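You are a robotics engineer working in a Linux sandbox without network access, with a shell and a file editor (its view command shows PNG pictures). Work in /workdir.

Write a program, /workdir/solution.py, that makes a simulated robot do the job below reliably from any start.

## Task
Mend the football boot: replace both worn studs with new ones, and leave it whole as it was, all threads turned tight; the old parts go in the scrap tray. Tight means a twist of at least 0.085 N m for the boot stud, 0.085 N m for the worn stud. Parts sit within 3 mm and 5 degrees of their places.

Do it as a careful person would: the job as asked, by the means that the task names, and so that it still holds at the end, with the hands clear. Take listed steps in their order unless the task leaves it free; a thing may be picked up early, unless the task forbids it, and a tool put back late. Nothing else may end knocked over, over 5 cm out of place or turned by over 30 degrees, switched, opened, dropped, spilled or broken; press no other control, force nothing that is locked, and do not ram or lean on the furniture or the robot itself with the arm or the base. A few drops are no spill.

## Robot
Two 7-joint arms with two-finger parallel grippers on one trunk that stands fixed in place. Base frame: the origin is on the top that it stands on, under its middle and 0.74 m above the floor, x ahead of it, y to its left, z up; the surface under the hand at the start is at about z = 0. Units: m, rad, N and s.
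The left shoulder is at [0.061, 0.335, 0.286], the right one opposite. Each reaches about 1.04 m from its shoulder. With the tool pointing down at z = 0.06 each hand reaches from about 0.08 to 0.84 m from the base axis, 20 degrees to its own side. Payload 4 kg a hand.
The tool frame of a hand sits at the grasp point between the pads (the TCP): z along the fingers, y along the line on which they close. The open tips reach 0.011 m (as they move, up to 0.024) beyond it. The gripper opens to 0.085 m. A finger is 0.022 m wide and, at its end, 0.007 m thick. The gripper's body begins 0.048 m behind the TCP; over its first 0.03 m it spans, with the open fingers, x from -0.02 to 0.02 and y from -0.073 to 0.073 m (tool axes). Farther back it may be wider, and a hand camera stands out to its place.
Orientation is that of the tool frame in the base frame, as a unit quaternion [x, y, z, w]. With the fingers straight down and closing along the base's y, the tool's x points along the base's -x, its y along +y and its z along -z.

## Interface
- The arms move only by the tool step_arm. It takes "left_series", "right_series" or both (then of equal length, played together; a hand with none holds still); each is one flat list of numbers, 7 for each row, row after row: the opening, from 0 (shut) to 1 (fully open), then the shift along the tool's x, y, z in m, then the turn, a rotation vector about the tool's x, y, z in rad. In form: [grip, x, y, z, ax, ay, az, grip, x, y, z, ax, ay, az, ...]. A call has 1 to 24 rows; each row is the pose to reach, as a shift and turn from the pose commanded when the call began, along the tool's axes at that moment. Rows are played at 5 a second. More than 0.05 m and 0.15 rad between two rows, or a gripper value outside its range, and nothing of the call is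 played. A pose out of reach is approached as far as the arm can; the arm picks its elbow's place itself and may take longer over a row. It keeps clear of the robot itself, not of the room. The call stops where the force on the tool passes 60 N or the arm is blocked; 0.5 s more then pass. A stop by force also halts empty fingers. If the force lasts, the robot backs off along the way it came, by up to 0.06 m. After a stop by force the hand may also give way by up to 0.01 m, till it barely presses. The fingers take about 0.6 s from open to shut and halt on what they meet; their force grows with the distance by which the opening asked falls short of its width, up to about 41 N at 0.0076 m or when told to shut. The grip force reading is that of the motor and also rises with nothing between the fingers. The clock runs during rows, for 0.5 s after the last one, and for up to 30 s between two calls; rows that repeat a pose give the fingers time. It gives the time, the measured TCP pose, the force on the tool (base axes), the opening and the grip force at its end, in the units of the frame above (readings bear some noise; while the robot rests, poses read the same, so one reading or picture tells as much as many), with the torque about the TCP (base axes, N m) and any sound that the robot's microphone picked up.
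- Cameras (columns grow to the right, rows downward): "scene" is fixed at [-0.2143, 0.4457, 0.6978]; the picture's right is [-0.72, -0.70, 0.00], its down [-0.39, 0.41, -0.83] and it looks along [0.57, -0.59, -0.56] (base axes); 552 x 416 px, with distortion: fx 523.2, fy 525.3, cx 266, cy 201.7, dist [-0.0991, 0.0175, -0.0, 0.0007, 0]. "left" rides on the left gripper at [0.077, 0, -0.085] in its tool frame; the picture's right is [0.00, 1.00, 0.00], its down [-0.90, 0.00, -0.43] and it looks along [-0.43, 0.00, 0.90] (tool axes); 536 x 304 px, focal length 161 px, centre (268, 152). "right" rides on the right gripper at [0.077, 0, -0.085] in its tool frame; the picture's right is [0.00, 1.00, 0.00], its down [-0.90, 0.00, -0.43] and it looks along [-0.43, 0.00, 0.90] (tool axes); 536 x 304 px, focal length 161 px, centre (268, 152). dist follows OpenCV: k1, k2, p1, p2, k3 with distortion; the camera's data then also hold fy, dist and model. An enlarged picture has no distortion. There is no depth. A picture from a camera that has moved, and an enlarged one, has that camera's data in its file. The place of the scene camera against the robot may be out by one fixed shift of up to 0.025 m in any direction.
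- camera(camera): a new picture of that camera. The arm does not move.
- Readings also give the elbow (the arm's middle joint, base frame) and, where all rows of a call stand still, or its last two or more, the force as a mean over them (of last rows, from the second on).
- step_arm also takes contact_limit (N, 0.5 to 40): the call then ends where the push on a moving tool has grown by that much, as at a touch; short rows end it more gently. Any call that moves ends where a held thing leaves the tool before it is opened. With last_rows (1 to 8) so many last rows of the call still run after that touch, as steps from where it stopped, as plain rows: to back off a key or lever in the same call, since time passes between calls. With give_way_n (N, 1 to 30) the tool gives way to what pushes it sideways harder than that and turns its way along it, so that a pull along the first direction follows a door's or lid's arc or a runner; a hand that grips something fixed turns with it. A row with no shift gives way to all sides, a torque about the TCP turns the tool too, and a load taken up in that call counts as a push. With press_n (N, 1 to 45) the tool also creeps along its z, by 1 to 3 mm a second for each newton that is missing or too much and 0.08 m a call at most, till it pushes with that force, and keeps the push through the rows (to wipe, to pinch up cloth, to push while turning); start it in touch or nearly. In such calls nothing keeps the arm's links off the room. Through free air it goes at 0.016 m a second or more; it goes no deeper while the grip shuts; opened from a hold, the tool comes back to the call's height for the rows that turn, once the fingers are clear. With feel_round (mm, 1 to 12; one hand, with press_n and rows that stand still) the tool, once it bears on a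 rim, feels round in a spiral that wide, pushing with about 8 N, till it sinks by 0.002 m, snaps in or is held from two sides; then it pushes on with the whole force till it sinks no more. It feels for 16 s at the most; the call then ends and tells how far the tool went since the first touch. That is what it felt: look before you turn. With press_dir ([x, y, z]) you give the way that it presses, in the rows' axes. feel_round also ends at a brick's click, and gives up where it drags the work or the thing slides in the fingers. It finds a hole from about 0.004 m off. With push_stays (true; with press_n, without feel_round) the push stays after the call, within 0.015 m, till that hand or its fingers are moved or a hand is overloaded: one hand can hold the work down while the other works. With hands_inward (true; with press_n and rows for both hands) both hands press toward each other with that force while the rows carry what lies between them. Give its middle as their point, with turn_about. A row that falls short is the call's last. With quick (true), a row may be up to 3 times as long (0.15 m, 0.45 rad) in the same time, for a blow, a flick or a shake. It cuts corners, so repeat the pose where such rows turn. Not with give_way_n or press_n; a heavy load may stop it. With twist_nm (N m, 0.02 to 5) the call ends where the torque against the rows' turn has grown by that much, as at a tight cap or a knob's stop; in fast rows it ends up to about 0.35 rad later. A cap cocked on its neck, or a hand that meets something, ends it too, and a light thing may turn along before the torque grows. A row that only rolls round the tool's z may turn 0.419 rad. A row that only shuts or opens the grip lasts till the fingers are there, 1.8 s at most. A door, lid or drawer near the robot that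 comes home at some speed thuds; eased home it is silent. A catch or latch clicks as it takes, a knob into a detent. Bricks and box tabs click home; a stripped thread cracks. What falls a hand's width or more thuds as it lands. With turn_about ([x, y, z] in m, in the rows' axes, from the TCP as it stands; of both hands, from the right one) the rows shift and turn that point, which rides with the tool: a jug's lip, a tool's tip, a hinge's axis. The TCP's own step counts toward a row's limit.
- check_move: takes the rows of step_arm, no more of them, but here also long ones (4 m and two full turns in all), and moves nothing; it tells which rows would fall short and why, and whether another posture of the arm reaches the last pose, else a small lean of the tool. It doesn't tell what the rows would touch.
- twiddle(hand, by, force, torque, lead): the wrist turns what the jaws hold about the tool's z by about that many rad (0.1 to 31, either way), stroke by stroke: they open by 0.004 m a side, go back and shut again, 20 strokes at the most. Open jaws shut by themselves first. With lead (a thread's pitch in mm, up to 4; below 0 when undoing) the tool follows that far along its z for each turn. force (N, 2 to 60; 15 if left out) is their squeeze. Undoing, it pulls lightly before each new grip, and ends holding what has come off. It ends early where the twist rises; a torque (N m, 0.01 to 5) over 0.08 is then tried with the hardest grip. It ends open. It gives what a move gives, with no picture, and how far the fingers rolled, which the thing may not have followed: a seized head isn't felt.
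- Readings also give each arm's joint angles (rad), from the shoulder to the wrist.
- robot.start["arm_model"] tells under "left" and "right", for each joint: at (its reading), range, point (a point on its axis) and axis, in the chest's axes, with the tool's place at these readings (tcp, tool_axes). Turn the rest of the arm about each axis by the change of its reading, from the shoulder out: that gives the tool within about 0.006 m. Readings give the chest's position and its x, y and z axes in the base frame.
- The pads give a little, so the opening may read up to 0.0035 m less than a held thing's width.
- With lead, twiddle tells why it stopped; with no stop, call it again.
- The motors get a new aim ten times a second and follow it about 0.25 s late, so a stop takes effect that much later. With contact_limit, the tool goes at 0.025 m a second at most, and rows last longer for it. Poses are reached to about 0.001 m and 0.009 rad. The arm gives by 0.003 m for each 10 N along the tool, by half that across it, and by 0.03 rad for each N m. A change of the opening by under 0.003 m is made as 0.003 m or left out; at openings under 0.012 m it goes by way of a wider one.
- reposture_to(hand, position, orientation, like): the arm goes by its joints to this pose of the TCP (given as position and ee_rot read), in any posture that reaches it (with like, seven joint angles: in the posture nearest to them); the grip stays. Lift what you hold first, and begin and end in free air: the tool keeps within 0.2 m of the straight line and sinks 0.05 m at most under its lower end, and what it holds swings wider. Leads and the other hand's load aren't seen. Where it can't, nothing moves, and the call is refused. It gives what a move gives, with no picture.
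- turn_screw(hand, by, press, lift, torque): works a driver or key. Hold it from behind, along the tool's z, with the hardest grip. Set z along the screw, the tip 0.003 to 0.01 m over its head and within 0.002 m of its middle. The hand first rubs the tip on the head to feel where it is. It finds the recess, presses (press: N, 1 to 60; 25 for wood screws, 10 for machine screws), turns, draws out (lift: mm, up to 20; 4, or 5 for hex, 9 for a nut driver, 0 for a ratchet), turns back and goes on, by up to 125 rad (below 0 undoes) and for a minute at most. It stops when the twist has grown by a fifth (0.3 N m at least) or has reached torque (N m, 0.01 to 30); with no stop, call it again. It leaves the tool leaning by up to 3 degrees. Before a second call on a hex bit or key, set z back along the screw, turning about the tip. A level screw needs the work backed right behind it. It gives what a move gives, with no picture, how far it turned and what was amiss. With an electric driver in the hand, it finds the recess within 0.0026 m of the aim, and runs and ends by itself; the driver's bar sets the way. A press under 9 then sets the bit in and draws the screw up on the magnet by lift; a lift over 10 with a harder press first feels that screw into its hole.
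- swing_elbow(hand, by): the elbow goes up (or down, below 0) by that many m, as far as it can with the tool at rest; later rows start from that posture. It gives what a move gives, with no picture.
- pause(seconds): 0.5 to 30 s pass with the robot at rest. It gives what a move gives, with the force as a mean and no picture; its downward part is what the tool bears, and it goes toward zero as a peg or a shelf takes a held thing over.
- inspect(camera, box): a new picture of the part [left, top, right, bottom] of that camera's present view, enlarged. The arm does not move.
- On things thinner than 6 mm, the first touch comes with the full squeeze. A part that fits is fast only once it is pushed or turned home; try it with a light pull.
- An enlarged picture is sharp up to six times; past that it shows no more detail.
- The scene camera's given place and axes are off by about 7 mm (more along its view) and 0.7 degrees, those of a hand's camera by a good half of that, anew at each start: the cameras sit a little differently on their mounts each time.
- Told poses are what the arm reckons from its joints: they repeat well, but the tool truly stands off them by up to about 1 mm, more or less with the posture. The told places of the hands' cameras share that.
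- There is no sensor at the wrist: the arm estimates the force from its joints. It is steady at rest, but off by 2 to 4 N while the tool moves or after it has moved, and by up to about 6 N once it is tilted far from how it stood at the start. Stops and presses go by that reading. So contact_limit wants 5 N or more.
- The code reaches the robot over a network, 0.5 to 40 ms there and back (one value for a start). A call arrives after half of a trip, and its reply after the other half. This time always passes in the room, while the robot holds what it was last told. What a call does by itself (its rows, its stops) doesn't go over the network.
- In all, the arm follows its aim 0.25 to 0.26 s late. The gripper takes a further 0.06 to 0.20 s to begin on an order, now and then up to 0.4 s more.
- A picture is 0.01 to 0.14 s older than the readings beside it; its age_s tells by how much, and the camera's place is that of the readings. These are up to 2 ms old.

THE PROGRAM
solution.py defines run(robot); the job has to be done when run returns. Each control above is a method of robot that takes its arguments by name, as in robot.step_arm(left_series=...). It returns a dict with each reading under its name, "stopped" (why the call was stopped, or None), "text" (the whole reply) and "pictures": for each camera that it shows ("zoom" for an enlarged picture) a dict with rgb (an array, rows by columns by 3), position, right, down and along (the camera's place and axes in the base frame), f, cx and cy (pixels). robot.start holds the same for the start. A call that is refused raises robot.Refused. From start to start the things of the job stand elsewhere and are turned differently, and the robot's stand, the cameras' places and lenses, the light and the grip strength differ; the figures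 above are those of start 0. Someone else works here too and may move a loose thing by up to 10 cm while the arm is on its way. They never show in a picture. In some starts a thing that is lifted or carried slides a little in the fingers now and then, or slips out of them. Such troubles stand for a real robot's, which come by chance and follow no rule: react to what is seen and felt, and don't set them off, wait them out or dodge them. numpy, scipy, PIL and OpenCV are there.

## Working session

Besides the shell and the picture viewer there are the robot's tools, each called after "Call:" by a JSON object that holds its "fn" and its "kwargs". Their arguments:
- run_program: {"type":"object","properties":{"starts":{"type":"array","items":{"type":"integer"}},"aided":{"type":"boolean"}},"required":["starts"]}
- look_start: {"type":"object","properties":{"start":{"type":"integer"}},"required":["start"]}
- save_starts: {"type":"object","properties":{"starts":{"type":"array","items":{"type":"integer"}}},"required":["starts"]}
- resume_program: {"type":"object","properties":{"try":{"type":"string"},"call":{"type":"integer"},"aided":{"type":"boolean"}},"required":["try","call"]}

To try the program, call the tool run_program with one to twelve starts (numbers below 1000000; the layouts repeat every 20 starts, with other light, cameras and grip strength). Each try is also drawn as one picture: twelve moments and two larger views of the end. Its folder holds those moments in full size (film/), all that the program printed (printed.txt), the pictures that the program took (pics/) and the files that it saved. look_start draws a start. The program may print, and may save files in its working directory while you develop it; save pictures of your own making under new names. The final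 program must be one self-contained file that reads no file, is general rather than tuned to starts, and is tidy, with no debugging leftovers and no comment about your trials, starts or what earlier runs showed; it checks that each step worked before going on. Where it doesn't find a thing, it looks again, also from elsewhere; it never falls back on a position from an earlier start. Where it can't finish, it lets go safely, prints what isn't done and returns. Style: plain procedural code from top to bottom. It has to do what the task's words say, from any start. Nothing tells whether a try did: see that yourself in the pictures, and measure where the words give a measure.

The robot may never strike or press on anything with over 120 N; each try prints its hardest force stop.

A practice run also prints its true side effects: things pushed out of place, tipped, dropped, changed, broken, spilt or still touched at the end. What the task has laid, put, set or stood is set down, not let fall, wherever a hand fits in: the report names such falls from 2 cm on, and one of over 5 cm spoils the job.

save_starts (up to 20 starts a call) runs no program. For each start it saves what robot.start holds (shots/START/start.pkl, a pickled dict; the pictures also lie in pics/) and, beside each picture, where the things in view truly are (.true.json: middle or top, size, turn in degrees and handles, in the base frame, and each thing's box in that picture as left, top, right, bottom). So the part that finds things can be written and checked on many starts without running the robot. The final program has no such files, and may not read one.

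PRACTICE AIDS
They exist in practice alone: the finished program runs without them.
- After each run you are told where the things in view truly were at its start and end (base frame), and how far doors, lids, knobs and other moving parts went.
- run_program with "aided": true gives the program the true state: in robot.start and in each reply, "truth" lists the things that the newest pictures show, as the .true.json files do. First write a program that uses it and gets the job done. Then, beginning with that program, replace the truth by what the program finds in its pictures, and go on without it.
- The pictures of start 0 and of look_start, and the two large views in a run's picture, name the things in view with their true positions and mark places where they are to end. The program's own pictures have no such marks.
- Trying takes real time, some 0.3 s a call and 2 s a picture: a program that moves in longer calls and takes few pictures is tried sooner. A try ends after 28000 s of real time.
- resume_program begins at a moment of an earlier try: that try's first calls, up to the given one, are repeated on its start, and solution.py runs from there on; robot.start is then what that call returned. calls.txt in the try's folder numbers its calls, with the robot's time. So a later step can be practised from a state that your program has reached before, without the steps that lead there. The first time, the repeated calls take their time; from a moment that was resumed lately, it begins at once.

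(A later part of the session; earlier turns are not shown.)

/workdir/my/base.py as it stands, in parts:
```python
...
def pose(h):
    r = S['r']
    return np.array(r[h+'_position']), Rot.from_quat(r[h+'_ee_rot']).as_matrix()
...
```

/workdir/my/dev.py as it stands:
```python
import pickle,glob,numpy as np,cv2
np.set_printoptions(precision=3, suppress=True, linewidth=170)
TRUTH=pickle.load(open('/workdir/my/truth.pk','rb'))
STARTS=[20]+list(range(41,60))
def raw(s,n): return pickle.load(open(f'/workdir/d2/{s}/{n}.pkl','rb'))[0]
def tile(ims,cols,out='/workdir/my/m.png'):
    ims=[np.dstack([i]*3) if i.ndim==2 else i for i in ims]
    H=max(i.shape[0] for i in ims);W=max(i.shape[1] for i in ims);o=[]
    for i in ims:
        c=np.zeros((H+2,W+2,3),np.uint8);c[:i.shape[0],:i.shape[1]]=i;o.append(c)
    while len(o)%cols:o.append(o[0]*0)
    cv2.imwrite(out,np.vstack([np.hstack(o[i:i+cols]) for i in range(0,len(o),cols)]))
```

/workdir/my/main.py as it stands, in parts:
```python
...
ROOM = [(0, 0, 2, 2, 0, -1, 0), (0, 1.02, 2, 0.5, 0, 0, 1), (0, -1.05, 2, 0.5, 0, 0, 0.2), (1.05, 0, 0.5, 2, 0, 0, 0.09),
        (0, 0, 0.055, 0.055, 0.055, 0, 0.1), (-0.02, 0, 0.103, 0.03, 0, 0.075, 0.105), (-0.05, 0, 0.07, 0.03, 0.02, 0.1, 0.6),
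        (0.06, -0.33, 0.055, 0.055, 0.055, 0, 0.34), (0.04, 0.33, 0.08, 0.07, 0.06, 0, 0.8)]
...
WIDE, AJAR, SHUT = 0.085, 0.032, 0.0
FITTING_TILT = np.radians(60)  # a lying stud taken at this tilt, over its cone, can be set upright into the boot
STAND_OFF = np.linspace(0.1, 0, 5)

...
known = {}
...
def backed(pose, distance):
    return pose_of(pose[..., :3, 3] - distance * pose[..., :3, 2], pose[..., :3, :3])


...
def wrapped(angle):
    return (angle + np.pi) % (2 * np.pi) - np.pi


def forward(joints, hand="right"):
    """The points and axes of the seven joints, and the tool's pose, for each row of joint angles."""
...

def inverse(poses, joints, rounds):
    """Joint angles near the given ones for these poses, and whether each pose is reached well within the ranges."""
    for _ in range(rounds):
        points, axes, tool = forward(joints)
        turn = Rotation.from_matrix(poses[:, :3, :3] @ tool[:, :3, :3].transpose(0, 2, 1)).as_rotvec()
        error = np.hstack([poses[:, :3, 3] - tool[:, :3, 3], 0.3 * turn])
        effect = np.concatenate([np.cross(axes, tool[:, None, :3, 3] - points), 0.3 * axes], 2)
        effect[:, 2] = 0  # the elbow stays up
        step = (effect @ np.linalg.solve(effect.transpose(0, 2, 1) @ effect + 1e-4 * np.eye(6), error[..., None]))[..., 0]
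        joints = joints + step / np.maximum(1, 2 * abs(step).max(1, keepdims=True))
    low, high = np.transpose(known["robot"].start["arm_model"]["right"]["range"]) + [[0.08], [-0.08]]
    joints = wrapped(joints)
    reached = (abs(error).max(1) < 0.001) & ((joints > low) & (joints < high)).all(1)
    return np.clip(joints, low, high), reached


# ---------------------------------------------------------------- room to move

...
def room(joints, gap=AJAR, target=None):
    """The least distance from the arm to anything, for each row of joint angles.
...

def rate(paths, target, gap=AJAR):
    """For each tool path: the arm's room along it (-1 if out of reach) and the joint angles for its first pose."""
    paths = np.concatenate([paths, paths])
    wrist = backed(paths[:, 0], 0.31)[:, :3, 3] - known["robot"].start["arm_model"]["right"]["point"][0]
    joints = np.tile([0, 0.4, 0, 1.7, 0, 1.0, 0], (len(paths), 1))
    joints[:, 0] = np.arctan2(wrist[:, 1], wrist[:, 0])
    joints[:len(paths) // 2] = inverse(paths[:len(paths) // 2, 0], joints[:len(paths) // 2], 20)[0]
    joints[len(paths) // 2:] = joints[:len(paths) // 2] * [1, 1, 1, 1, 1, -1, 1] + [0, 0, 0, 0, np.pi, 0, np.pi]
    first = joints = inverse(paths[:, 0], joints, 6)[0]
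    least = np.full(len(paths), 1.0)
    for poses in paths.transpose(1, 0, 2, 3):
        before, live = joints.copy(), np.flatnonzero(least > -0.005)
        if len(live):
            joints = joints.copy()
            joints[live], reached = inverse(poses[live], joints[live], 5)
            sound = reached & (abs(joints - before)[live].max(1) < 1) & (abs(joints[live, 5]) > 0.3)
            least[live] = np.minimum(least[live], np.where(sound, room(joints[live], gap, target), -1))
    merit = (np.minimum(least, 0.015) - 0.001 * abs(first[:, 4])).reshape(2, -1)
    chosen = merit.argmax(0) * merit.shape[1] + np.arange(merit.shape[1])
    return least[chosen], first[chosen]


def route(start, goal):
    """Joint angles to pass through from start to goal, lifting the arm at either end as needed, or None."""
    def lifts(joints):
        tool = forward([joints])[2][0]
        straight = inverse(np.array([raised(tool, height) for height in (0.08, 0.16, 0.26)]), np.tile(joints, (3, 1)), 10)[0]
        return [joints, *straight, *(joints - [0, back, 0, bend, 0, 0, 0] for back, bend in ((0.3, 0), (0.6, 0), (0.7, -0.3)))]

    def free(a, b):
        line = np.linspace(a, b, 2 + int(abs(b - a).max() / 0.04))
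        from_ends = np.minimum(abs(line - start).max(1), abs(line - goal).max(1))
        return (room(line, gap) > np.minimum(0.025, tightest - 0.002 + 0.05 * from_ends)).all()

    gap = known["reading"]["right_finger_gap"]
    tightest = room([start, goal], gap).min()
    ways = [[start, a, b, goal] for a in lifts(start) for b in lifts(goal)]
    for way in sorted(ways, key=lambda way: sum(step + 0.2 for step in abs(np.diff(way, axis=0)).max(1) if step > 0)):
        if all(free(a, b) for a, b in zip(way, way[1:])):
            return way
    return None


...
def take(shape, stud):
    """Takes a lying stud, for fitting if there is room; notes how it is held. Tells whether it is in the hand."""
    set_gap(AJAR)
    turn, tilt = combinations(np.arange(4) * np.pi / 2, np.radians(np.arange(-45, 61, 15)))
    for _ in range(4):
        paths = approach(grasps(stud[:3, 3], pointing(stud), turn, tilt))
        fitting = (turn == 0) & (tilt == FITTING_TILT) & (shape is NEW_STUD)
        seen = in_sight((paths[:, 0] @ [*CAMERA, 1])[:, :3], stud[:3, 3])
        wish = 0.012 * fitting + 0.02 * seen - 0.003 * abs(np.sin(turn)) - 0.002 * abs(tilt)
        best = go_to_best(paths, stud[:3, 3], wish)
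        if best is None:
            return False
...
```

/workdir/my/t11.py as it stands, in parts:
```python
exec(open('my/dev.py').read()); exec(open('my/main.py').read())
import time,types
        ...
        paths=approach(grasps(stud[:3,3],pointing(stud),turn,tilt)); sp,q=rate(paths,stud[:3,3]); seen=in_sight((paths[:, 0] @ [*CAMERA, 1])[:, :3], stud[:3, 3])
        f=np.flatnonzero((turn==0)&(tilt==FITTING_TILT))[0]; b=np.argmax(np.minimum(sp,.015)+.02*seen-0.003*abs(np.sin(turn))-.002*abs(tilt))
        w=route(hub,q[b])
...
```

```bash
cd /workdir; python - <<'E'
s=open('my/main.py').read()
a=s.index('def inverse('); b=s.index('# ---------------------------------------------------------------- room to move')
s=s[:a]+'''def inverse(poses, joints, rounds, elbow_up=False):
    """Joint angles near the given ones for these poses, and whether each pose is reached within the joints' ranges."""
    for _ in range(rounds):
        points, axes, tool = forward(joints)
        turn = Rotation.from_matrix(poses[:, :3, :3] @ tool[:, :3, :3].transpose(0, 2, 1)).as_rotvec()
        error = np.hstack([poses[:, :3, 3] - tool[:, :3, 3], 0.3 * turn])
        effect = np.concatenate([np.cross(axes, tool[:, None, :3, 3] - points), 0.3 * axes], 2)
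        effect[:, 2] *= not elbow_up
        step = (effect @ np.linalg.solve(effect.transpose(0, 2, 1) @ effect + 1e-4 * np.eye(6), error[..., None]))[..., 0]
        joints = joints + step / np.maximum(1, 2 * abs(step).max(1, keepdims=True))
    low, high = np.transpose(known["robot"].start["arm_model"]["right"]["range"]) + [RANGE_MARGIN, -RANGE_MARGIN]
    joints = wrapped(joints)
    reached = (abs(error).max(1) < 0.001) & ((joints > low) & (joints < high)).all(1)
    return np.clip(joints, low, high), reached


'''+s[b:]
a=s.index('def rate('); b=s.index('def route(')
s=s[:a]+'''def rate(paths, target, gap=AJAR):
    """For each tool path: the arm's room along it (-1 if out of reach) and the joint angles for its first pose."""
    wrist = backed(paths[:, 0], 0.31)[:, :3, 3] - known["robot"].start["arm_model"]["right"]["point"][0]
    joints = np.tile([0, 0.4, 0, 1.7, 0, 1.0, 0], (len(paths), 1))
    joints[:, 0] = np.arctan2(wrist[:, 1], wrist[:, 0])
    joints = inverse(paths[:, 0], joints, 20, elbow_up=True)[0]
    flipped = joints * [1, 1, 1, 1, 1, -1, 1] + [0, 0, 0, 0, np.pi, 0, np.pi]
    paths = np.concatenate([paths, paths])
    first, reached = inverse(paths[:, 0], np.concatenate([joints, flipped]), 5, elbow_up=True)
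    least, joints = np.where(reached, 1.0, -1), first.copy()
    for poses in paths.transpose(1, 0, 2, 3):
        live = least > -0.01
        if live.any():
            joints[live], reached = inverse(poses[live], joints[live], 5)
            least[live] = np.minimum(least[live], np.where(reached, room(joints[live], gap, target), -1))
    merit = (np.minimum(least, 0.015) - 0.001 * abs(first[:, 4])).reshape(2, -1)
    chosen = merit.argmax(0) * merit.shape[1] + np.arange(merit.shape[1])
    return least[chosen], first[chosen]


'''+s[b:]
s=s.replace('''STAND_OFF = np''','''RANGE_MARGIN = np.array([0.1, 0.05, 0.1, 0.03, 0.15, 0.05, 0.15])
STAND_OFF = np''')
s=s.replace("(-0.05, 0, 0.07, 0.03, 0.02, 0.1, 0.6)","(-0.015, 0, 0.035, 0.025, 0.02, 0.1, 0.2),\n        (-0.055, 0, 0.05, 0.025, 0.02, 0.2, 0.6)")
open('my/main.py','w').write(s)
E
sed -i 's/np.arange(4) \* np.pi \/ 2, np.radians(np.arange(-45, 61, 15))/np.radians(np.arange(0,360,30)), np.radians(np.arange(-45, 61, 7.5))/; s/-0.003\*abs(np.sin(turn))/-0.003*abs(np.sin(turn))-0.008*abs(np.sin(2*turn))/; /LOOKOUTS+OTHER/d' my/t11.py; python my/t11.py
```

```text
0 fit -1000 n 14 best  10 t 90   7 s1 r0.7 | fit -1000 n 17 best  16 t 90  38 s1 r2.8 0.3s
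1 fit   -31 n  0 best   3 t  0 -15 s1 r1.0 | fit   -16 n  2 best   3 t180 -15 s1 r3.4 0.3s
2 fit   -16 n 35 best  21 t180  -7 s1 r0.7 | fit -1000 n  1 best  17 t 60 -38 s1 r1.9 0.3s
3 fit   -46 n 16 best  18 t180  -7 s1 r2.9 | fit   -24 n  2 best   5 t 30  45 s1 r2.9 0.4s
4 fit   -24 n 13 best  17 t  0   7 s1 r4.3 | fit -1000 n  1 best   4 t240  53 s1 r3.0 0.3s
5 fit   -16 n  8 best   6 t180   7 s1 r4.1 | fit -1000 n 86 best  40 t180   0 s1 r1.6 0.3s
6 fit -1000 n  0 best  -1 t270 -15 s1 r0.7 | fit   -16 n 17 best  19 t  0  -7 s1 r2.7 0.3s
7 fit -1000 n 54 best  16 t  0  -7 s1 r1.7 | fit -1000 n  0 best  -2 t  0   0 s1 r1.8 0.3s
8 fit   -32 n  8 best  14 t210  15 s1 r4.4 | fit -1000 n 12 best   9 t270  15 s1 r1.1 0.3s
9 fit   -10 n 62 best  16 t270   0 s1 r1.6 | fit   -52 n  0 best   3 t  0 -15 s1 r3.1 0.3s
10 fit -1000 n 81 best  34 t180   0 s1 r1.4 | fit   -16 n 40 best  23 t  0  -7 s1 r1.0 0.3s
11 fit -1000 n  0 best  -7 t 90  45 s1 rNone | fit -1000 n  0 best  -2 t270  15 s1 r1.5 0.7s
12 fit -1000 n  0 best  -7 t  0  -7 s1 r1.0 | fit   -48 n  0 best  -5 t180  30 s1 r4.2 0.3s
13 fit   -21 n 45 best  15 t  0   0 s1 r2.4 | fit   -44 n  1 best   5 t300  53 s1 r3.8 0.4s
14 fit   -21 n 40 best  15 t  0   0 s1 r3.6 | fit    -2 n 42 best  15 t  0  22 s1 r3.4 0.3s
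15 fit -1000 n 14 best   8 t270 -22 s1 r0.7 | fit -1000 n 49 best  19 t 90   0 s1 r0.8 0.3s
16 fit -1000 n 10 best  11 t 90  22 s1 r3.1 | fit   -52 n  1 best   7 t120  45 s1 rNone 0.6s
17 fit -1000 n  4 best   8 t330 -38 s1 r1.5 | fit -1000 n 69 best  23 t180   0 s1 r1.7 0.2s
18 fit -1000 n 14 best  17 t270  38 s1 r4.2 | fit   -35 n 15 best  10 t270   0 s1 r1.4 0.3s
19 fit   -34 n  0 best   0 t180  15 s1 r1.6 | fit -1000 n  3 best  13 t 90 -38 s1 r1.6 0.3s
```

```bash
cd /workdir; ls; ls my; wc my/main.py; cat my/main.py | head -520
```

```text
d2
data
my
pics
runs
shots
solution.py
start0
all_left_0.png
all_left_1.png
all_right_0.png
all_right_1.png
all_scene_0.png
all_scene_1.png
base.py
dev.py
e1.py
e2.py
e3.py
e4.py
e5.py
e6.py
e7.py
kin.py
m.png
main.py
meas.py
mont.py
mounts.pk
mounts2.pk
p1.py
p2.py
p3.py
p4.py
plan.png
plan.py
t1.py
t10.py
t11.py
t12.py
t2.py
t3.py
t4.py
t5.py
t6.py
t7.py
t8.py
t9.py
truth.pk
truthtab.py
  701  4501 35333 my/main.py
"""Mend the football boot: the worn studs go into the scrap tray and new ones are screwed in.

The left arm is parked; the right arm and its hand camera do the work. Lengths are in m, angles in
rad, poses are 4 x 4 matrices in the base frame, and the bench is the level z = 0.
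"""
import itertools

import cv2
import numpy as np
from scipy.optimize import minimize
from scipy.spatial.transform import Rotation

UP = np.array([0.0, 0.0, 1.0])

# A stud is a pin, a hexagon and a cone: (from, to, radius, radius, sides) along its axis, from the hexagon's middle.
PIN, HEXAGON = (-0.0087, -0.004, 0.002, 0.002, 12), (-0.004, 0.004, 0.0092, 0.0092, 6)
NEW_STUD = (PIN, HEXAGON, (0.004, 0.0134, 0.008, 0.0046, 18))
WORN_STUD = (PIN, HEXAGON, (0.004, 0.008, 0.008, 0.0065, 18))
LYING, SEATED, STARTED = 0.008, 0.128, 0.132  # heights of the hexagon's middle
CONE_LEAN = np.radians(12)  # a stud that rests on its cone points up by this much
PITCH_MM, TIGHT_NM = 0.8, 0.13

# Solids are upright prisms in their thing's own axes: (x, y, half length, half width, corner radius, bottom, top).
SOLE = [(-0.001, -0.090, 0.046, 0.048, 0.045, 0.068, 0.118), (0.001, -0.045, 0.049, 0.060, 0.048, 0.050, 0.118),
        (0, 0.050, 0.039, 0.089, 0.036, 0.040, 0.118)]
STAND = [(0, 0.066, 0.054, 0.075, 0, 0, 0.016), (0, 0.078, 0.025, 0.025, 0.025, 0, 0.05)]
SOCKETS = [(-0.019, 0.104), (0.0195, 0.104), (-0.028, -0.028), (0.033, -0.028), (-0.029, -0.081), (0.029, -0.081)]
TRAY = [(0, 0, 0.065, 0.05, 0.01, 0, 0.004)]
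TRAY_WALLS = [(x, 0, 0.002, 0.05, 0, 0, 0.028) for x in (-0.063, 0.063)] + [(0, y, 0.065, 0.002, 0, 0, 0.028) for y in (-0.048, 0.048)]
HOLDER = [(0, 0, 0.03, 0.06, 0, 0, 0.022)]
CHART = [(0, 0, 0.21, 0.097 - 0.0155 * i, 0, 0, 0.0445 * (i + 1)) for i in range(6)]
UNSEEN = [(0.6, 0, 0.35, 0.5, 0, 0, 0.27)]
ROOM = [(0, 0, 2, 2, 0, -1, 0), (0, 1.02, 2, 0.5, 0, 0, 1), (0, -1.05, 2, 0.5, 0, 0, 0.2), (1.05, 0, 0.5, 2, 0, 0, 0.09),
        (0, 0, 0.055, 0.055, 0.055, 0, 0.1), (-0.02, 0, 0.103, 0.03, 0, 0.075, 0.105), (-0.015, 0, 0.035, 0.025, 0.02, 0.1, 0.2),
        (-0.055, 0, 0.05, 0.025, 0.02, 0.2, 0.6),
        (0.06, -0.33, 0.055, 0.055, 0.055, 0, 0.34), (0.04, 0.33, 0.08, 0.07, 0.06, 0, 0.8)]
BENCH = (0.0, -0.46), (0.78, 0.46)

# Tints are (log red/green, log blue/green, log green), each less that of the bench's paint: (lowest, highest).
WHITE, RED = ((0.1, 0.12, 0), (0.32, 0.4, 3)), ((0.7, -1, -3), (3, 1, 3))
BROWN, PAINT = ((0.28, -0.25, -3), (0.62, 0.12, 3)), ((-0.12, -0.1, -3), (0.12, 0.1, 3))
# Each thing: the solids that give its outline, the height of that outline, its tint, and its further solids.
THINGS = {"boot": (SOLE, 0.118, WHITE, STAND), "tray": (TRAY, 0.028, RED, TRAY_WALLS),
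          "holder": (HOLDER, 0.022, BROWN, []), "chart": (CHART, 0, WHITE, [])}

# The hand as balls (x, y, z, radius) in the tool's axes; the y of a finger's balls counts from its pad.
FINGER = [(x, 0.007, z, 0.007) for x in (-0.004, 0.004) for z in (0.017, 0.006, -0.005, -0.016)]
HAND = [(0, side * y, z, 0.016) for side in (-1, 1) for y, z in ((0.028, -0.03), (0.04, -0.048), (0.052, -0.068))] + [
    (0, 0, -0.066, 0.024), (-0.04, 0, -0.097, 0.021), (-0.04, 0, -0.115, 0.021), (0.083, 0, -0.1, 0.027), (0.055, 0, -0.11, 0.02),
    (0.058, -0.022, -0.156, 0.032), (0.058, 0.022, -0.156, 0.032)] + [(0, 0, -z, 0.044) for z in np.arange(0.11, 0.32, 0.04)]
FINGERTIP = np.array([0, 0, 0.024])
CAMERA = np.array([0.077, 0, -0.085])
WIDE, AJAR, SHUT = 0.085, 0.032, 0.0
FITTING_TILT = np.radians(60)  # a lying stud taken at this tilt, over its cone, can be set upright into the boot
RANGE_MARGIN = np.array([0.1, 0.05, 0.1, 0.03, 0.15, 0.05, 0.15])
STAND_OFF = np.linspace(0.1, 0, 5)

# Poses from which the bench is surveyed: (TCP, heading and tilt in degrees).
LOOKOUTS = [((0.23, -0.08, 0.34), 180, -5), ((0.25, 0.10, 0.34), 100, -8), ((0.37, -0.06, 0.34), 0, -10), ((0.28, -0.27, 0.34), -80, -5)]
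OTHER_LOOKOUTS = [((0.20, -0.20, 0.32), 160, -10), ((0.27, 0.18, 0.32), 130, 0), ((0.40, 0.04, 0.33), 20, 0), ((0.36, -0.33, 0.32), -55, -12)]

known = {}


class Stuck(Exception):
    """The job cannot go on."""


# ---------------------------------------------------------------- poses and the arm's model

def pose_of(position, axes):
    pose = np.zeros(axes.shape[:-2] + (4, 4))
    pose[..., :3, :3], pose[..., :3, 3], pose[..., 3, 3] = axes, position, 1
    return pose


def tool_at(point, offset, heading, tilt):
    """Poses that bring offset (tool axes) to point, with the camera's side at heading and the fingers tilted that way."""
    heading, tilt = np.broadcast_arrays(heading, tilt)
    angles = np.column_stack([heading.ravel(), np.full(heading.size, np.pi), tilt.ravel()])
    axes = Rotation.from_euler("ZXY", angles).as_matrix().reshape(heading.shape + (3, 3))
    return pose_of(point - (axes @ np.asarray(offset)[..., None])[..., 0], axes)


def raised(pose, height):
    return pose_of(pose[..., :3, 3] + height * UP, pose[..., :3, :3])


def backed(pose, distance):
    return pose_of(pose[..., :3, 3] - distance * pose[..., :3, 2], pose[..., :3, :3])


def approach(poses):
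    return np.stack([backed(poses, distance) for distance in STAND_OFF], -3)


def combinations(*choices):
    return [np.array(column) for column in zip(*itertools.product(*choices))]


def wrapped(angle):
    return (angle + np.pi) % (2 * np.pi) - np.pi


def forward(joints, hand="right"):
    """The points and axes of the seven joints, and the tool's pose, for each row of joint angles."""
    model = known["robot"].start["arm_model"][hand]
    turn, shift = np.tile(np.eye(3), (len(joints), 1, 1)), np.array(known["robot"].start["chest position"])
    points, axes = [], []
    for angle, rest, point, axis in zip(np.transpose(joints), model["at"], model["point"], model["axis"]):
        points.append(turn @ point + shift)
        axes.append(turn @ axis)
        turn = turn @ Rotation.from_rotvec(np.outer(angle - rest, axis)).as_matrix()
        shift = points[-1] - turn @ point
    return np.stack(points, 1), np.stack(axes, 1), pose_of(turn @ model["tcp"] + shift, turn @ np.transpose(model["tool_axes"]))


def inverse(poses, joints, rounds, elbow_up=False):
    """Joint angles near the given ones for these poses, and whether each pose is reached within the joints' ranges."""
    for _ in range(rounds):
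        points, axes, tool = forward(joints)
        turn = Rotation.from_matrix(poses[:, :3, :3] @ tool[:, :3, :3].transpose(0, 2, 1)).as_rotvec()
        error = np.hstack([poses[:, :3, 3] - tool[:, :3, 3], 0.3 * turn])
        effect = np.concatenate([np.cross(axes, tool[:, None, :3, 3] - points), 0.3 * axes], 2)
        effect[:, 2] *= not elbow_up
        step = (effect @ np.linalg.solve(effect.transpose(0, 2, 1) @ effect + 1e-4 * np.eye(6), error[..., None]))[..., 0]
        joints = joints + step / np.maximum(1, 2 * abs(step).max(1, keepdims=True))
    low, high = np.transpose(known["robot"].start["arm_model"]["right"]["range"]) + [RANGE_MARGIN, -RANGE_MARGIN]
    joints = wrapped(joints)
    reached = (abs(error).max(1) < 0.001) & ((joints > low) & (joints < high)).all(1)
    return np.clip(joints, low, high), reached


# ---------------------------------------------------------------- room to move

def outside(solid, place, points):
    """Distance in plan from points to a solid of a thing that stands at place (x, y, heading); below 0 inside."""
    x, y, half_x, half_y, corner = solid[:5]
    dx, dy, cos, sin = points[..., 0] - place[0], points[..., 1] - place[1], np.cos(place[2]), np.sin(place[2])
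    u, v = abs(cos * dx + sin * dy - x) - half_x + corner, abs(cos * dy - sin * dx - y) - half_y + corner
    return np.hypot(np.maximum(u, 0), np.maximum(v, 0)) + np.minimum(np.maximum(u, v), 0) - corner


def distance_to_things(points, above=-1.0, target=None):
    """Distance from points to the nearest solid that is higher than above; a stud at target does not count."""
    solids = [(solid, (0, 0, 0)) for solid in ROOM + ([] if "chart" in known["places"] else UNSEEN)]
    for name, place in known["places"].items():
        solids += [(solid, place) for solid in THINGS[name][0] + THINGS[name][3]]
    for x, y, z in known["sockets"] + [stud[:3, 3] for _, stud in known["loose"]]:
        if target is None or np.hypot(x - target[0], y - target[1]) > 0.012:
            solids.append(((x, y, 0.01, 0.01, 0.01, z - 0.008, z + 0.012), (0, 0, 0)))
    nearest = np.full(points.shape[:-1], 1.0)
    for solid, place in solids:
        if solid[6] > above:
            over = np.maximum(solid[5] - points[..., 2], points[..., 2] - solid[6])
            nearest = np.minimum(nearest, np.hypot(np.maximum(outside(solid, place, points), 0), np.maximum(over, 0)))
    return nearest


def room(joints, gap=AJAR, target=None):
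    """The least distance from the arm to anything, for each row of joint angles.

    With a target, the stud there does not count, and the fingers may come near what it rests on.
    """
    points, _, tool = forward(joints)
    fingers = np.array([(x, side * (gap / 2 + y), z, radius) for x, y, z, radius in FINGER for side in (-1, 1)])
    share = np.linspace(0, 1, 6)[:, None]
    least = distance_to_things(points[:, 3:4] * (1 - share) + points[:, 5:6] * share).min(1) - 0.052
    for balls, above in ((fingers, -1 if target is None else target[2] - 0.007), (np.array(HAND), -1)):
        middles = balls[:, :3] @ tool[:, :3, :3].transpose(0, 2, 1) + tool[:, None, :3, 3]
        least = np.minimum(least, (distance_to_things(middles, above, target) - balls[:, 3]).min(1))
    return least


def in_sight(eyes, point):
    line = np.linspace(point, eyes, 100)
    return distance_to_things(line, point[2] - 0.007, point).min(0) > 0.005


def rate(paths, target, gap=AJAR):
    """For each tool path: the arm's room along it (-1 if out of reach) and the joint angles for its first pose."""
    wrist = backed(paths[:, 0], 0.31)[:, :3, 3] - known["robot"].start["arm_model"]["right"]["point"][0]
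    joints = np.tile([0, 0.4, 0, 1.7, 0, 1.0, 0], (len(paths), 1))
    joints[:, 0] = np.arctan2(wrist[:, 1], wrist[:, 0])
    joints = inverse(paths[:, 0], joints, 20, elbow_up=True)[0]
    flipped = joints * [1, 1, 1, 1, 1, -1, 1] + [0, 0, 0, 0, np.pi, 0, np.pi]
    paths = np.concatenate([paths, paths])
    first, reached = inverse(paths[:, 0], np.concatenate([joints, flipped]), 5, elbow_up=True)
    least, joints = np.where(reached, 1.0, -1), first.copy()
    for poses in paths.transpose(1, 0, 2, 3):
        live = least > -0.01
        if live.any():
            joints[live], reached = inverse(poses[live], joints[live], 5)
            least[live] = np.minimum(least[live], np.where(reached, room(joints[live], gap, target), -1))
    merit = (np.minimum(least, 0.015) - 0.001 * abs(first[:, 4])).reshape(2, -1)
    chosen = merit.argmax(0) * merit.shape[1] + np.arange(merit.shape[1])
    return least[chosen], first[chosen]


def route(start, goal):
    """Joint angles to pass through from start to goal, lifting the arm at either end as needed, or None."""
    def lifts(joints):
        tool = forward([joints])[2][0]
        straight = inverse(np.array([raised(tool, height) for height in (0.08, 0.16, 0.26)]), np.tile(joints, (3, 1)), 10)[0]
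        return [joints, *straight, *(joints - [0, back, 0, bend, 0, 0, 0] for back, bend in ((0.3, 0), (0.6, 0), (0.7, -0.3)))]

    def free(a, b):
        line = np.linspace(a, b, 2 + int(abs(b - a).max() / 0.04))
        from_ends = np.minimum(abs(line - start).max(1), abs(line - goal).max(1))
        return (room(line, gap) > np.minimum(0.025, tightest - 0.002 + 0.05 * from_ends)).all()

    gap = known["reading"]["right_finger_gap"]
    tightest = room([start, goal], gap).min()
    ways = [[start, a, b, goal] for a in lifts(start) for b in lifts(goal)]
    for way in sorted(ways, key=lambda way: sum(step + 0.2 for step in abs(np.diff(way, axis=0)).max(1) if step > 0)):
        if all(free(a, b) for a, b in zip(way, way[1:])):
            return way
    return None


# ---------------------------------------------------------------- moving

def act(control, **arguments):
    known["reading"] = getattr(known["robot"], control)(**arguments)
    return known["reading"]


def tool_pose():
    reading = known["reading"]
    return pose_of(reading["right_position"], Rotation.from_quat(reading["right_ee_rot"]).as_matrix())


def move(pose, step=0.02, **limits):
    """Moves the tool straight to pose; tells why it stopped short, or None."""
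    change = np.linalg.inv(tool_pose()) @ pose
    change = np.concatenate([change[:3, 3], Rotation.from_matrix(change[:3, :3]).as_rotvec()])
    rows = int(np.clip(np.ceil(max(np.linalg.norm(change[:3]) / step, np.linalg.norm(change[3:]) / 0.08)), 1, 24))
    series = [float(value) for row in range(1, rows + 1) for value in (known["gap"] / WIDE, *change * row / rows)]
    return act("step_arm", right_series=series, **limits)["stopped"]


def set_gap(gap):
    if gap != known["gap"]:
        known["gap"] = gap
        act("step_arm", right_series=[gap / WIDE, 0, 0, 0, 0, 0, 0] * 3)


def holding():
    return known["gap"] == SHUT and 0.009 < known["reading"]["right_finger_gap"] < 0.025


def swing(joints, hand="right"):
    pose = forward([joints], hand)[2][0]
    return act("reposture_to", hand=hand, position=pose[:3, 3].tolist(),
               orientation=Rotation.from_matrix(pose[:3, :3]).as_quat().tolist(), like=np.asarray(joints).tolist())["stopped"]


def travel(goal):
    """Takes the arm to these joint angles by a free way; tells whether it got there."""
    for _ in range(3):
        way = route(np.array(known["reading"]["right_joint angles"]), goal)
        if way is None:
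            return False
        stages = [stage for a, b in zip(way, way[1:]) for stage in np.linspace(a, b, 1 + int(np.ceil(abs(b - a)[:6].max())))[1:]]
        try:
            if not any(swing(stage) for stage in stages):
                return True
        except known["robot"].Refused:
            return False
    return False


def go_to_best(paths, target, wish=0.0, least_room=0.001, gap=AJAR):
    """Travels to the start of the roomiest and nearest of these paths; gives its index, or None."""
    space, joints = rate(paths, target, gap)
    way = abs(joints - known["reading"]["right_joint angles"]).max(1)
    merit = np.minimum(space, 0.015) - 0.001 * way + wish
    for index in [index for index in np.argsort(-merit) if space[index] >= least_room][:6]:
        if travel(joints[index]):
            return index
    return None


# ---------------------------------------------------------------- seeing

def camera_pose(view):
    told = np.column_stack([view["right"], view["down"], view["along"]])
    shift, roll = known["mount"][:3], known["mount"][3]
    return view["position"] + told @ shift, told @ Rotation.from_euler("z", roll).as_matrix()


def project(view, points):
    place, axes = camera_pose(view)
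    seen = (points - place) @ axes
    return view["f"] * seen[..., :2] / np.maximum(seen[..., 2:], 1e-3) + [view["cx"] - 0.5, view["cy"] - 0.5]


def sample(view, image, points):
    return cv2.remap(image, np.float32(project(view, points)), None, cv2.INTER_LINEAR, borderValue=(np.nan,) * 4)


def level_grid(low, high, step, height):
    x, y = np.meshgrid(np.arange(low[0], high[0], step), np.arange(low[1], high[1], step), indexing="ij")
    return np.dstack([x, y, np.full_like(x, height)])


def tinted(tints, limits):
    return ((tints > limits[0]) & (tints < limits[1])).all(-1)


def with_tints(view):
    red, green, blue = np.log(cv2.GaussianBlur(np.float32(view["rgb"]), (0, 0), 0.7) + 4).transpose(2, 0, 1)
    tints = np.dstack([red - green, blue - green, green])
    paint = (red - green < -0.06) & (blue - green < -0.15)
    usual = np.median(tints[paint] if paint.any() else tints.reshape(-1, 3), 0)
    usual[:2] = known.setdefault("paint", usual[:2].copy())
    return dict(view, tints=tints - usual)


def picture():
    return with_tints(known["robot"].camera(camera="right")["pictures"]["right"])


def close_up(point):
    """An enlarged picture round a point, or None if the camera does not face it."""
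    last, tool = known["first view"], tool_pose() @ np.linalg.inv(known["first tool"])
    u, v = project(last, (point - tool[:3, 3]) @ tool[:3, :3]) if True else (0, 0)
    height, width = last["rgb"].shape[:2]
    if not (8 < u < width - 8 and 8 < v < height - 8):
        return None
    left, top = int(np.clip(u - 53, 0, width - 106)), int(np.clip(v - 30, 0, height - 60))
    return with_tints(known["robot"].inspect(camera="right", box=[left, top, left + 106, top + 60])["pictures"]["zoom"])


def calibrate(views):
    """Finds how the camera sits on its mount from the outlines of the open fingers, which are dark in every view."""
    light = np.log(cv2.GaussianBlur(np.max([view["rgb"] for view in views], 0).mean(2, dtype=np.float32), (0, 0), 0.6) + 1)
    rim = np.linspace([(0.009, 0.044, 0.0085), (0.005, 0.043, 0.011), (-0.011, 0.043, 0.003)],
                      [(0.009, 0.049, 0.0085), (-0.005, 0.043, 0.011), (-0.011, 0.043, -0.022)], 10)
    outward = np.array([(0.0004, 0, 0.0006), (0, -0.0007, 0), (0, -0.0007, 0)])
    tool = tool_pose()
    inner, outer = (np.concatenate([side, side * [1, -1, 1]]) @ tool[:3, :3].T + tool[:3, 3] for side in (rim - outward, rim + outward))

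    def contrast(mount):
        known["mount"] = np.array(mount)
        return np.mean(sample(views[-1], light, inner) - sample(views[-1], light, outer))

    shifts = np.arange(-0.012, 0.0121, 0.001)
    rough = min(itertools.product(shifts, shifts, shifts[::3], [0]), key=contrast)
    known["mount"] = minimize(contrast, rough, method="Powell", options={"direc": np.diag([0.001, 0.001, 0.001, 0.01])}).x


def find_thing(views, name):
    """The place (x, y, heading) where the thing's outline best parts its tint from the bench's paint, or None."""
    solids, height, tint, _ = THINGS[name]
    grid = level_grid(*BENCH, 0.002, height)
    tints = np.array([sample(view, view["tints"], grid) for view in views])
    evidence = cv2.GaussianBlur(np.float32(np.where(tinted(tints, PAINT).any(0), -1, tinted(tints, tint).any(0))), (0, 0), 2)
    size = 0.002 * int(max(np.hypot(abs(solid[0]) + solid[2], abs(solid[1]) + solid[3]) for solid in solids) / 0.002 + 8)
    patch = level_grid((-size, -size), (size + 0.001, size + 0.001), 0.002, 0)
    best, place = 0.7, None
    for heading in np.radians(np.arange(0, 360 if name == "boot" else 180, 1.5)):
        distance = np.min([outside(solid, (0, 0, heading), patch) for solid in solids], 0)
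        inner, ring = distance <= 0, (distance > 0) & (distance < 0.012)
        score = cv2.filter2D(evidence, -1, np.float32(inner / inner.sum() - 0.5 * ring / ring.sum()), borderType=cv2.BORDER_CONSTANT)
        if score.max() > best:
            best, place = score.max(), np.array([*grid.reshape(-1, 3)[score.argmax(), :2], heading])
    return place


def on_thing(name, x, y, height):
    place = known["places"][name]
    return Rotation.from_euler("z", place[2]).apply([x, y, height]) + [place[0], place[1], 0]


def stud_edges(shape, eye):
    """Points and directions of the edges of a stud that show from the direction eye, all in the stud's axes."""
    lines = []
    for low, high, low_radius, high_radius, sides in shape:
        angle = np.arange(sides) * 2 * np.pi / sides
        ring = np.column_stack([np.cos(angle), np.sin(angle), np.zeros(sides)])
        foot, top = ring * low_radius + low * UP, ring * high_radius + high * UP
        faces = np.cross(np.roll(foot, -1, 0) - foot, top - foot) @ eye > 0
        lengthwise = faces | np.roll(faces, 1) if sides == 6 else faces ^ np.roll(faces, 1)
        lines += zip(foot[lengthwise], top[lengthwise])
        for corners, end_shows in ((foot, eye[2] < 0), (top, eye[2] > 0)):
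            if sides == 6 or abs(corners[0, 2]) > HEXAGON[1]:
                lines += zip(corners[faces | end_shows], np.roll(corners, -1, 0)[faces | end_shows])
    counts = [max(1, round(np.linalg.norm(b - a) / 0.0013)) for a, b in lines]
    points, directions = np.array([(a + (b - a) * (i + 0.5) / count, b - a) for (a, b), count in zip(lines, counts)
                                   for i in range(count)]).transpose(1, 0, 2)
    rays = points[:, None] + np.arange(0.001, 0.02, 0.001)[:, None] * eye
    radius = np.max([np.interp(rays[..., 2], part[:2], part[2:4], 0, 0) * np.cos(np.pi / part[4]) for part in shape], 0)
    shown = (np.hypot(rays[..., 0], rays[..., 1]) > radius - 0.0002).all(1)
    return points[shown], directions[shown]


def fit_stud(view, shape, near, attitudes, spread=0.009):
    """The pose of a stud, level with the point near, whose edges best follow those in the view, and how well (0 to 1)."""
    eye = camera_pose(view)[0] - near
    for step, spread in ((0.001, spread), (0.0003, 0.0016)):
        blur = max(0.8, 0.5 * step * view["f"] / np.linalg.norm(eye))
        down, across = np.gradient(cv2.GaussianBlur(view["tints"] * np.float32([1.5, 2.5, 1]), (0, 0), blur) * blur, axis=(0, 1))
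        field = np.dstack([(across ** 2 - down ** 2).sum(2), (2 * across * down).sum(2)])
        field /= (across ** 2 + down ** 2).sum(2, keepdims=True) + 0.02 ** 2
        middles = level_grid(near[:2] - spread, near[:2] + spread, step, near[2]).reshape(-1, 3)
        scores = []
        for axes in attitudes:
            points, directions = (part @ axes.T for part in stud_edges(shape, eye @ axes / np.linalg.norm(eye)))
            du, dv = (project(view, near + points + 0.1 * directions) - project(view, near + points)).T
            wanted = np.column_stack([dv ** 2 - du ** 2, -2 * du * dv]) / (du ** 2 + dv ** 2 + 1e-9)[:, None]
            scores.append((np.nan_to_num(sample(view, field, middles[:, None] + points)) * wanted).sum(2).mean(1))
        attitude, middle = np.unravel_index(np.argmax(scores), np.shape(scores))
        near, axes = middles[middle], attitudes[attitude]
        attitudes = Rotation.from_euler("z", np.arange(-8, 9, 2)[:, None], degrees=True).as_matrix() @ axes
    return pose_of(near, axes), np.max(scores)


def stud_tint(view, stud):
    return np.median(np.nan_to_num(sample(view, view["tints"], level_grid((-0.004, -0.004), (0.0041, 0.0041), 0.001, 0.004) + stud[:3, 3])), (0, 1))


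def lying_stud(shape, near):
    """Looks closely for a stud of this shape that lies at about this point; gives its pose, or None."""
    view = close_up(near)
    if view is None:
        return None
    heading, lean = combinations(np.radians(np.arange(0, 360, 10)), (0, CONE_LEAN))
    stud, score = fit_stud(view, shape, near, Rotation.from_euler("ZY", np.column_stack([heading, -lean - np.pi / 2])).as_matrix())
    return stud if score > 0.35 and tinted(stud_tint(view, stud), BROWN) == (shape is WORN_STUD) else None


def upright_stud(shape, near):
    view = close_up(near)
    stud, score = fit_stud(view, shape, near, Rotation.from_euler("z", np.arange(0, 60, 10)[:, None], degrees=True).as_matrix())
    return stud if score > 0.3 and tinted(stud_tint(view, stud), BROWN) == (shape is WORN_STUD) else None


def stud_spots(view):
    """Points on the bench where something small and grey shows, the plainest first."""
    grid = level_grid(*BENCH, 0.002, LYING)
    blue = cv2.GaussianBlur(np.nan_to_num(sample(view, view["tints"], grid)[..., 1]), (0, 0), 1)
    small = cv2.GaussianBlur(cv2.morphologyEx(blue, cv2.MORPH_TOPHAT, cv2.getStructuringElement(cv2.MORPH_ELLIPSE, (15, 15))), (0, 0), 2)
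    peaks = (small == cv2.dilate(small, np.ones((9, 9)))) & (small > 0.07) & (project(view, grid)[..., 1] < 175)
    return [spot for spot in grid[peaks][np.argsort(-small[peaks])] if in_sight(camera_pose(view)[0], spot)]


def survey(lookouts, shape=None):
    """Looks over the bench from all round and notes where the things stand and where studs of this shape lie."""
    set_gap(known["gap"] and WIDE)
    views, found = [], []
    for point, heading, tilt in lookouts:
        if go_to_best(tool_at(point, np.zeros(3), np.radians([[heading]]), np.radians(tilt)), None) is None:
            continue
        views.append(picture())
        known.setdefault("first view", views[0])
        known.setdefault("first tool", tool_pose())
        for spot in stud_spots(views[-1])[:5] if shape else []:
            if all(np.linalg.norm(spot - stud[:3, 3]) > 0.014 for stud in found):
                stud = lying_stud(shape, spot)
                found += [] if stud is None else [stud]
    if not views:
        raise Stuck("the arm finds no way to look over the bench")
    if "boot" not in known["places"]:
        calibrate(views)
    for name in THINGS:
        place = None if name == "boot" and name in known["places"] else find_thing(views, name)
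        if place is not None:
            known["places"][name] = place
    known["loose"] = [(shape, stud) for stud in found]
    return views


# ---------------------------------------------------------------- handling

def pointing(stud):
    """The heading of a lying stud's pin."""
    return np.arctan2(-stud[1, 2], -stud[0, 2])


def grasps(middle, heading, turn, tilt):
    """Tool poses that take a lying stud, with the camera's side turned from its pin by turn."""
    turn, tilt = np.broadcast_arrays(turn, tilt)
    fitting = (turn == 0) & (tilt == FITTING_TILT)
    ahead, higher = np.where(fitting, 0.0035, 0.01 * np.sin(tilt)), 0.002 + 0.011 * abs(np.sin(tilt)) - LYING
    offset = FINGERTIP - np.stack([ahead * np.cos(tilt) + higher * np.sin(tilt), 0.002 * np.sin(turn),
                                   ahead * np.sin(tilt) - higher * np.cos(tilt)], -1)
    return tool_at(middle, offset, heading + turn, tilt)


def take(shape, stud):
    """Takes a lying stud, for fitting if there is room; notes how it is held. Tells whether it is in the hand."""
    set_gap(AJAR)
    turn, tilt = combinations(np.arange(4) * np.pi / 2, np.radians(np.arange(-45, 61, 15)))
    for _ in range(4):
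        paths = approach(grasps(stud[:3, 3], pointing(stud), turn, tilt))
        fitting = (turn == 0) & (tilt == FITTING_TILT) & (shape is NEW_STUD)
        seen = in_sight((paths[:, 0] @ [*CAMERA, 1])[:, :3], stud[:3, 3])
        wish = 0.012 * fitting + 0.02 * seen - 0.003 * abs(np.sin(turn)) - 0.002 * abs(tilt)
        best = go_to_best(paths, stud[:3, 3], wish)
        if best is None:
            return False
        expected, stud = stud, lying_stud(shape, stud[:3, 3]) if seen[best] else stud
        if stud is None:
            return False
        if abs(wrapped(pointing(stud) - pointing(expected))) < 0.2:
            break
    else:
        return False
    grasp = grasps(stud[:3, 3], pointing(stud), turn[best], tilt[best])
    move(backed(grasp, STAND_OFF[0]))
    if not move(backed(grasp, 0.006), contact_limit=10):
        move(grasp, 0.002, contact_limit=7)
        set_gap(SHUT)
    known["held"] = {"offset": (np.linalg.inv(tool_pose()) @ stud)[:3, 3] * [1, 0, 1], "turn": turn[best], "tilt": tilt[best],
                     "lean": np.arcsin(-stud[2, 2]), "fitting": fitting[best]}
    known["loose"] = [(kind, other) for kind, other in known["loose"] if np.linalg.norm(other[:3, 3] - stud[:3, 3]) > 0.014]
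    move(backed(raised(grasp, 0.003), 0.005))
    move(backed(grasp, STAND_OFF[0]), contact_limit=20)
    return holding()
```

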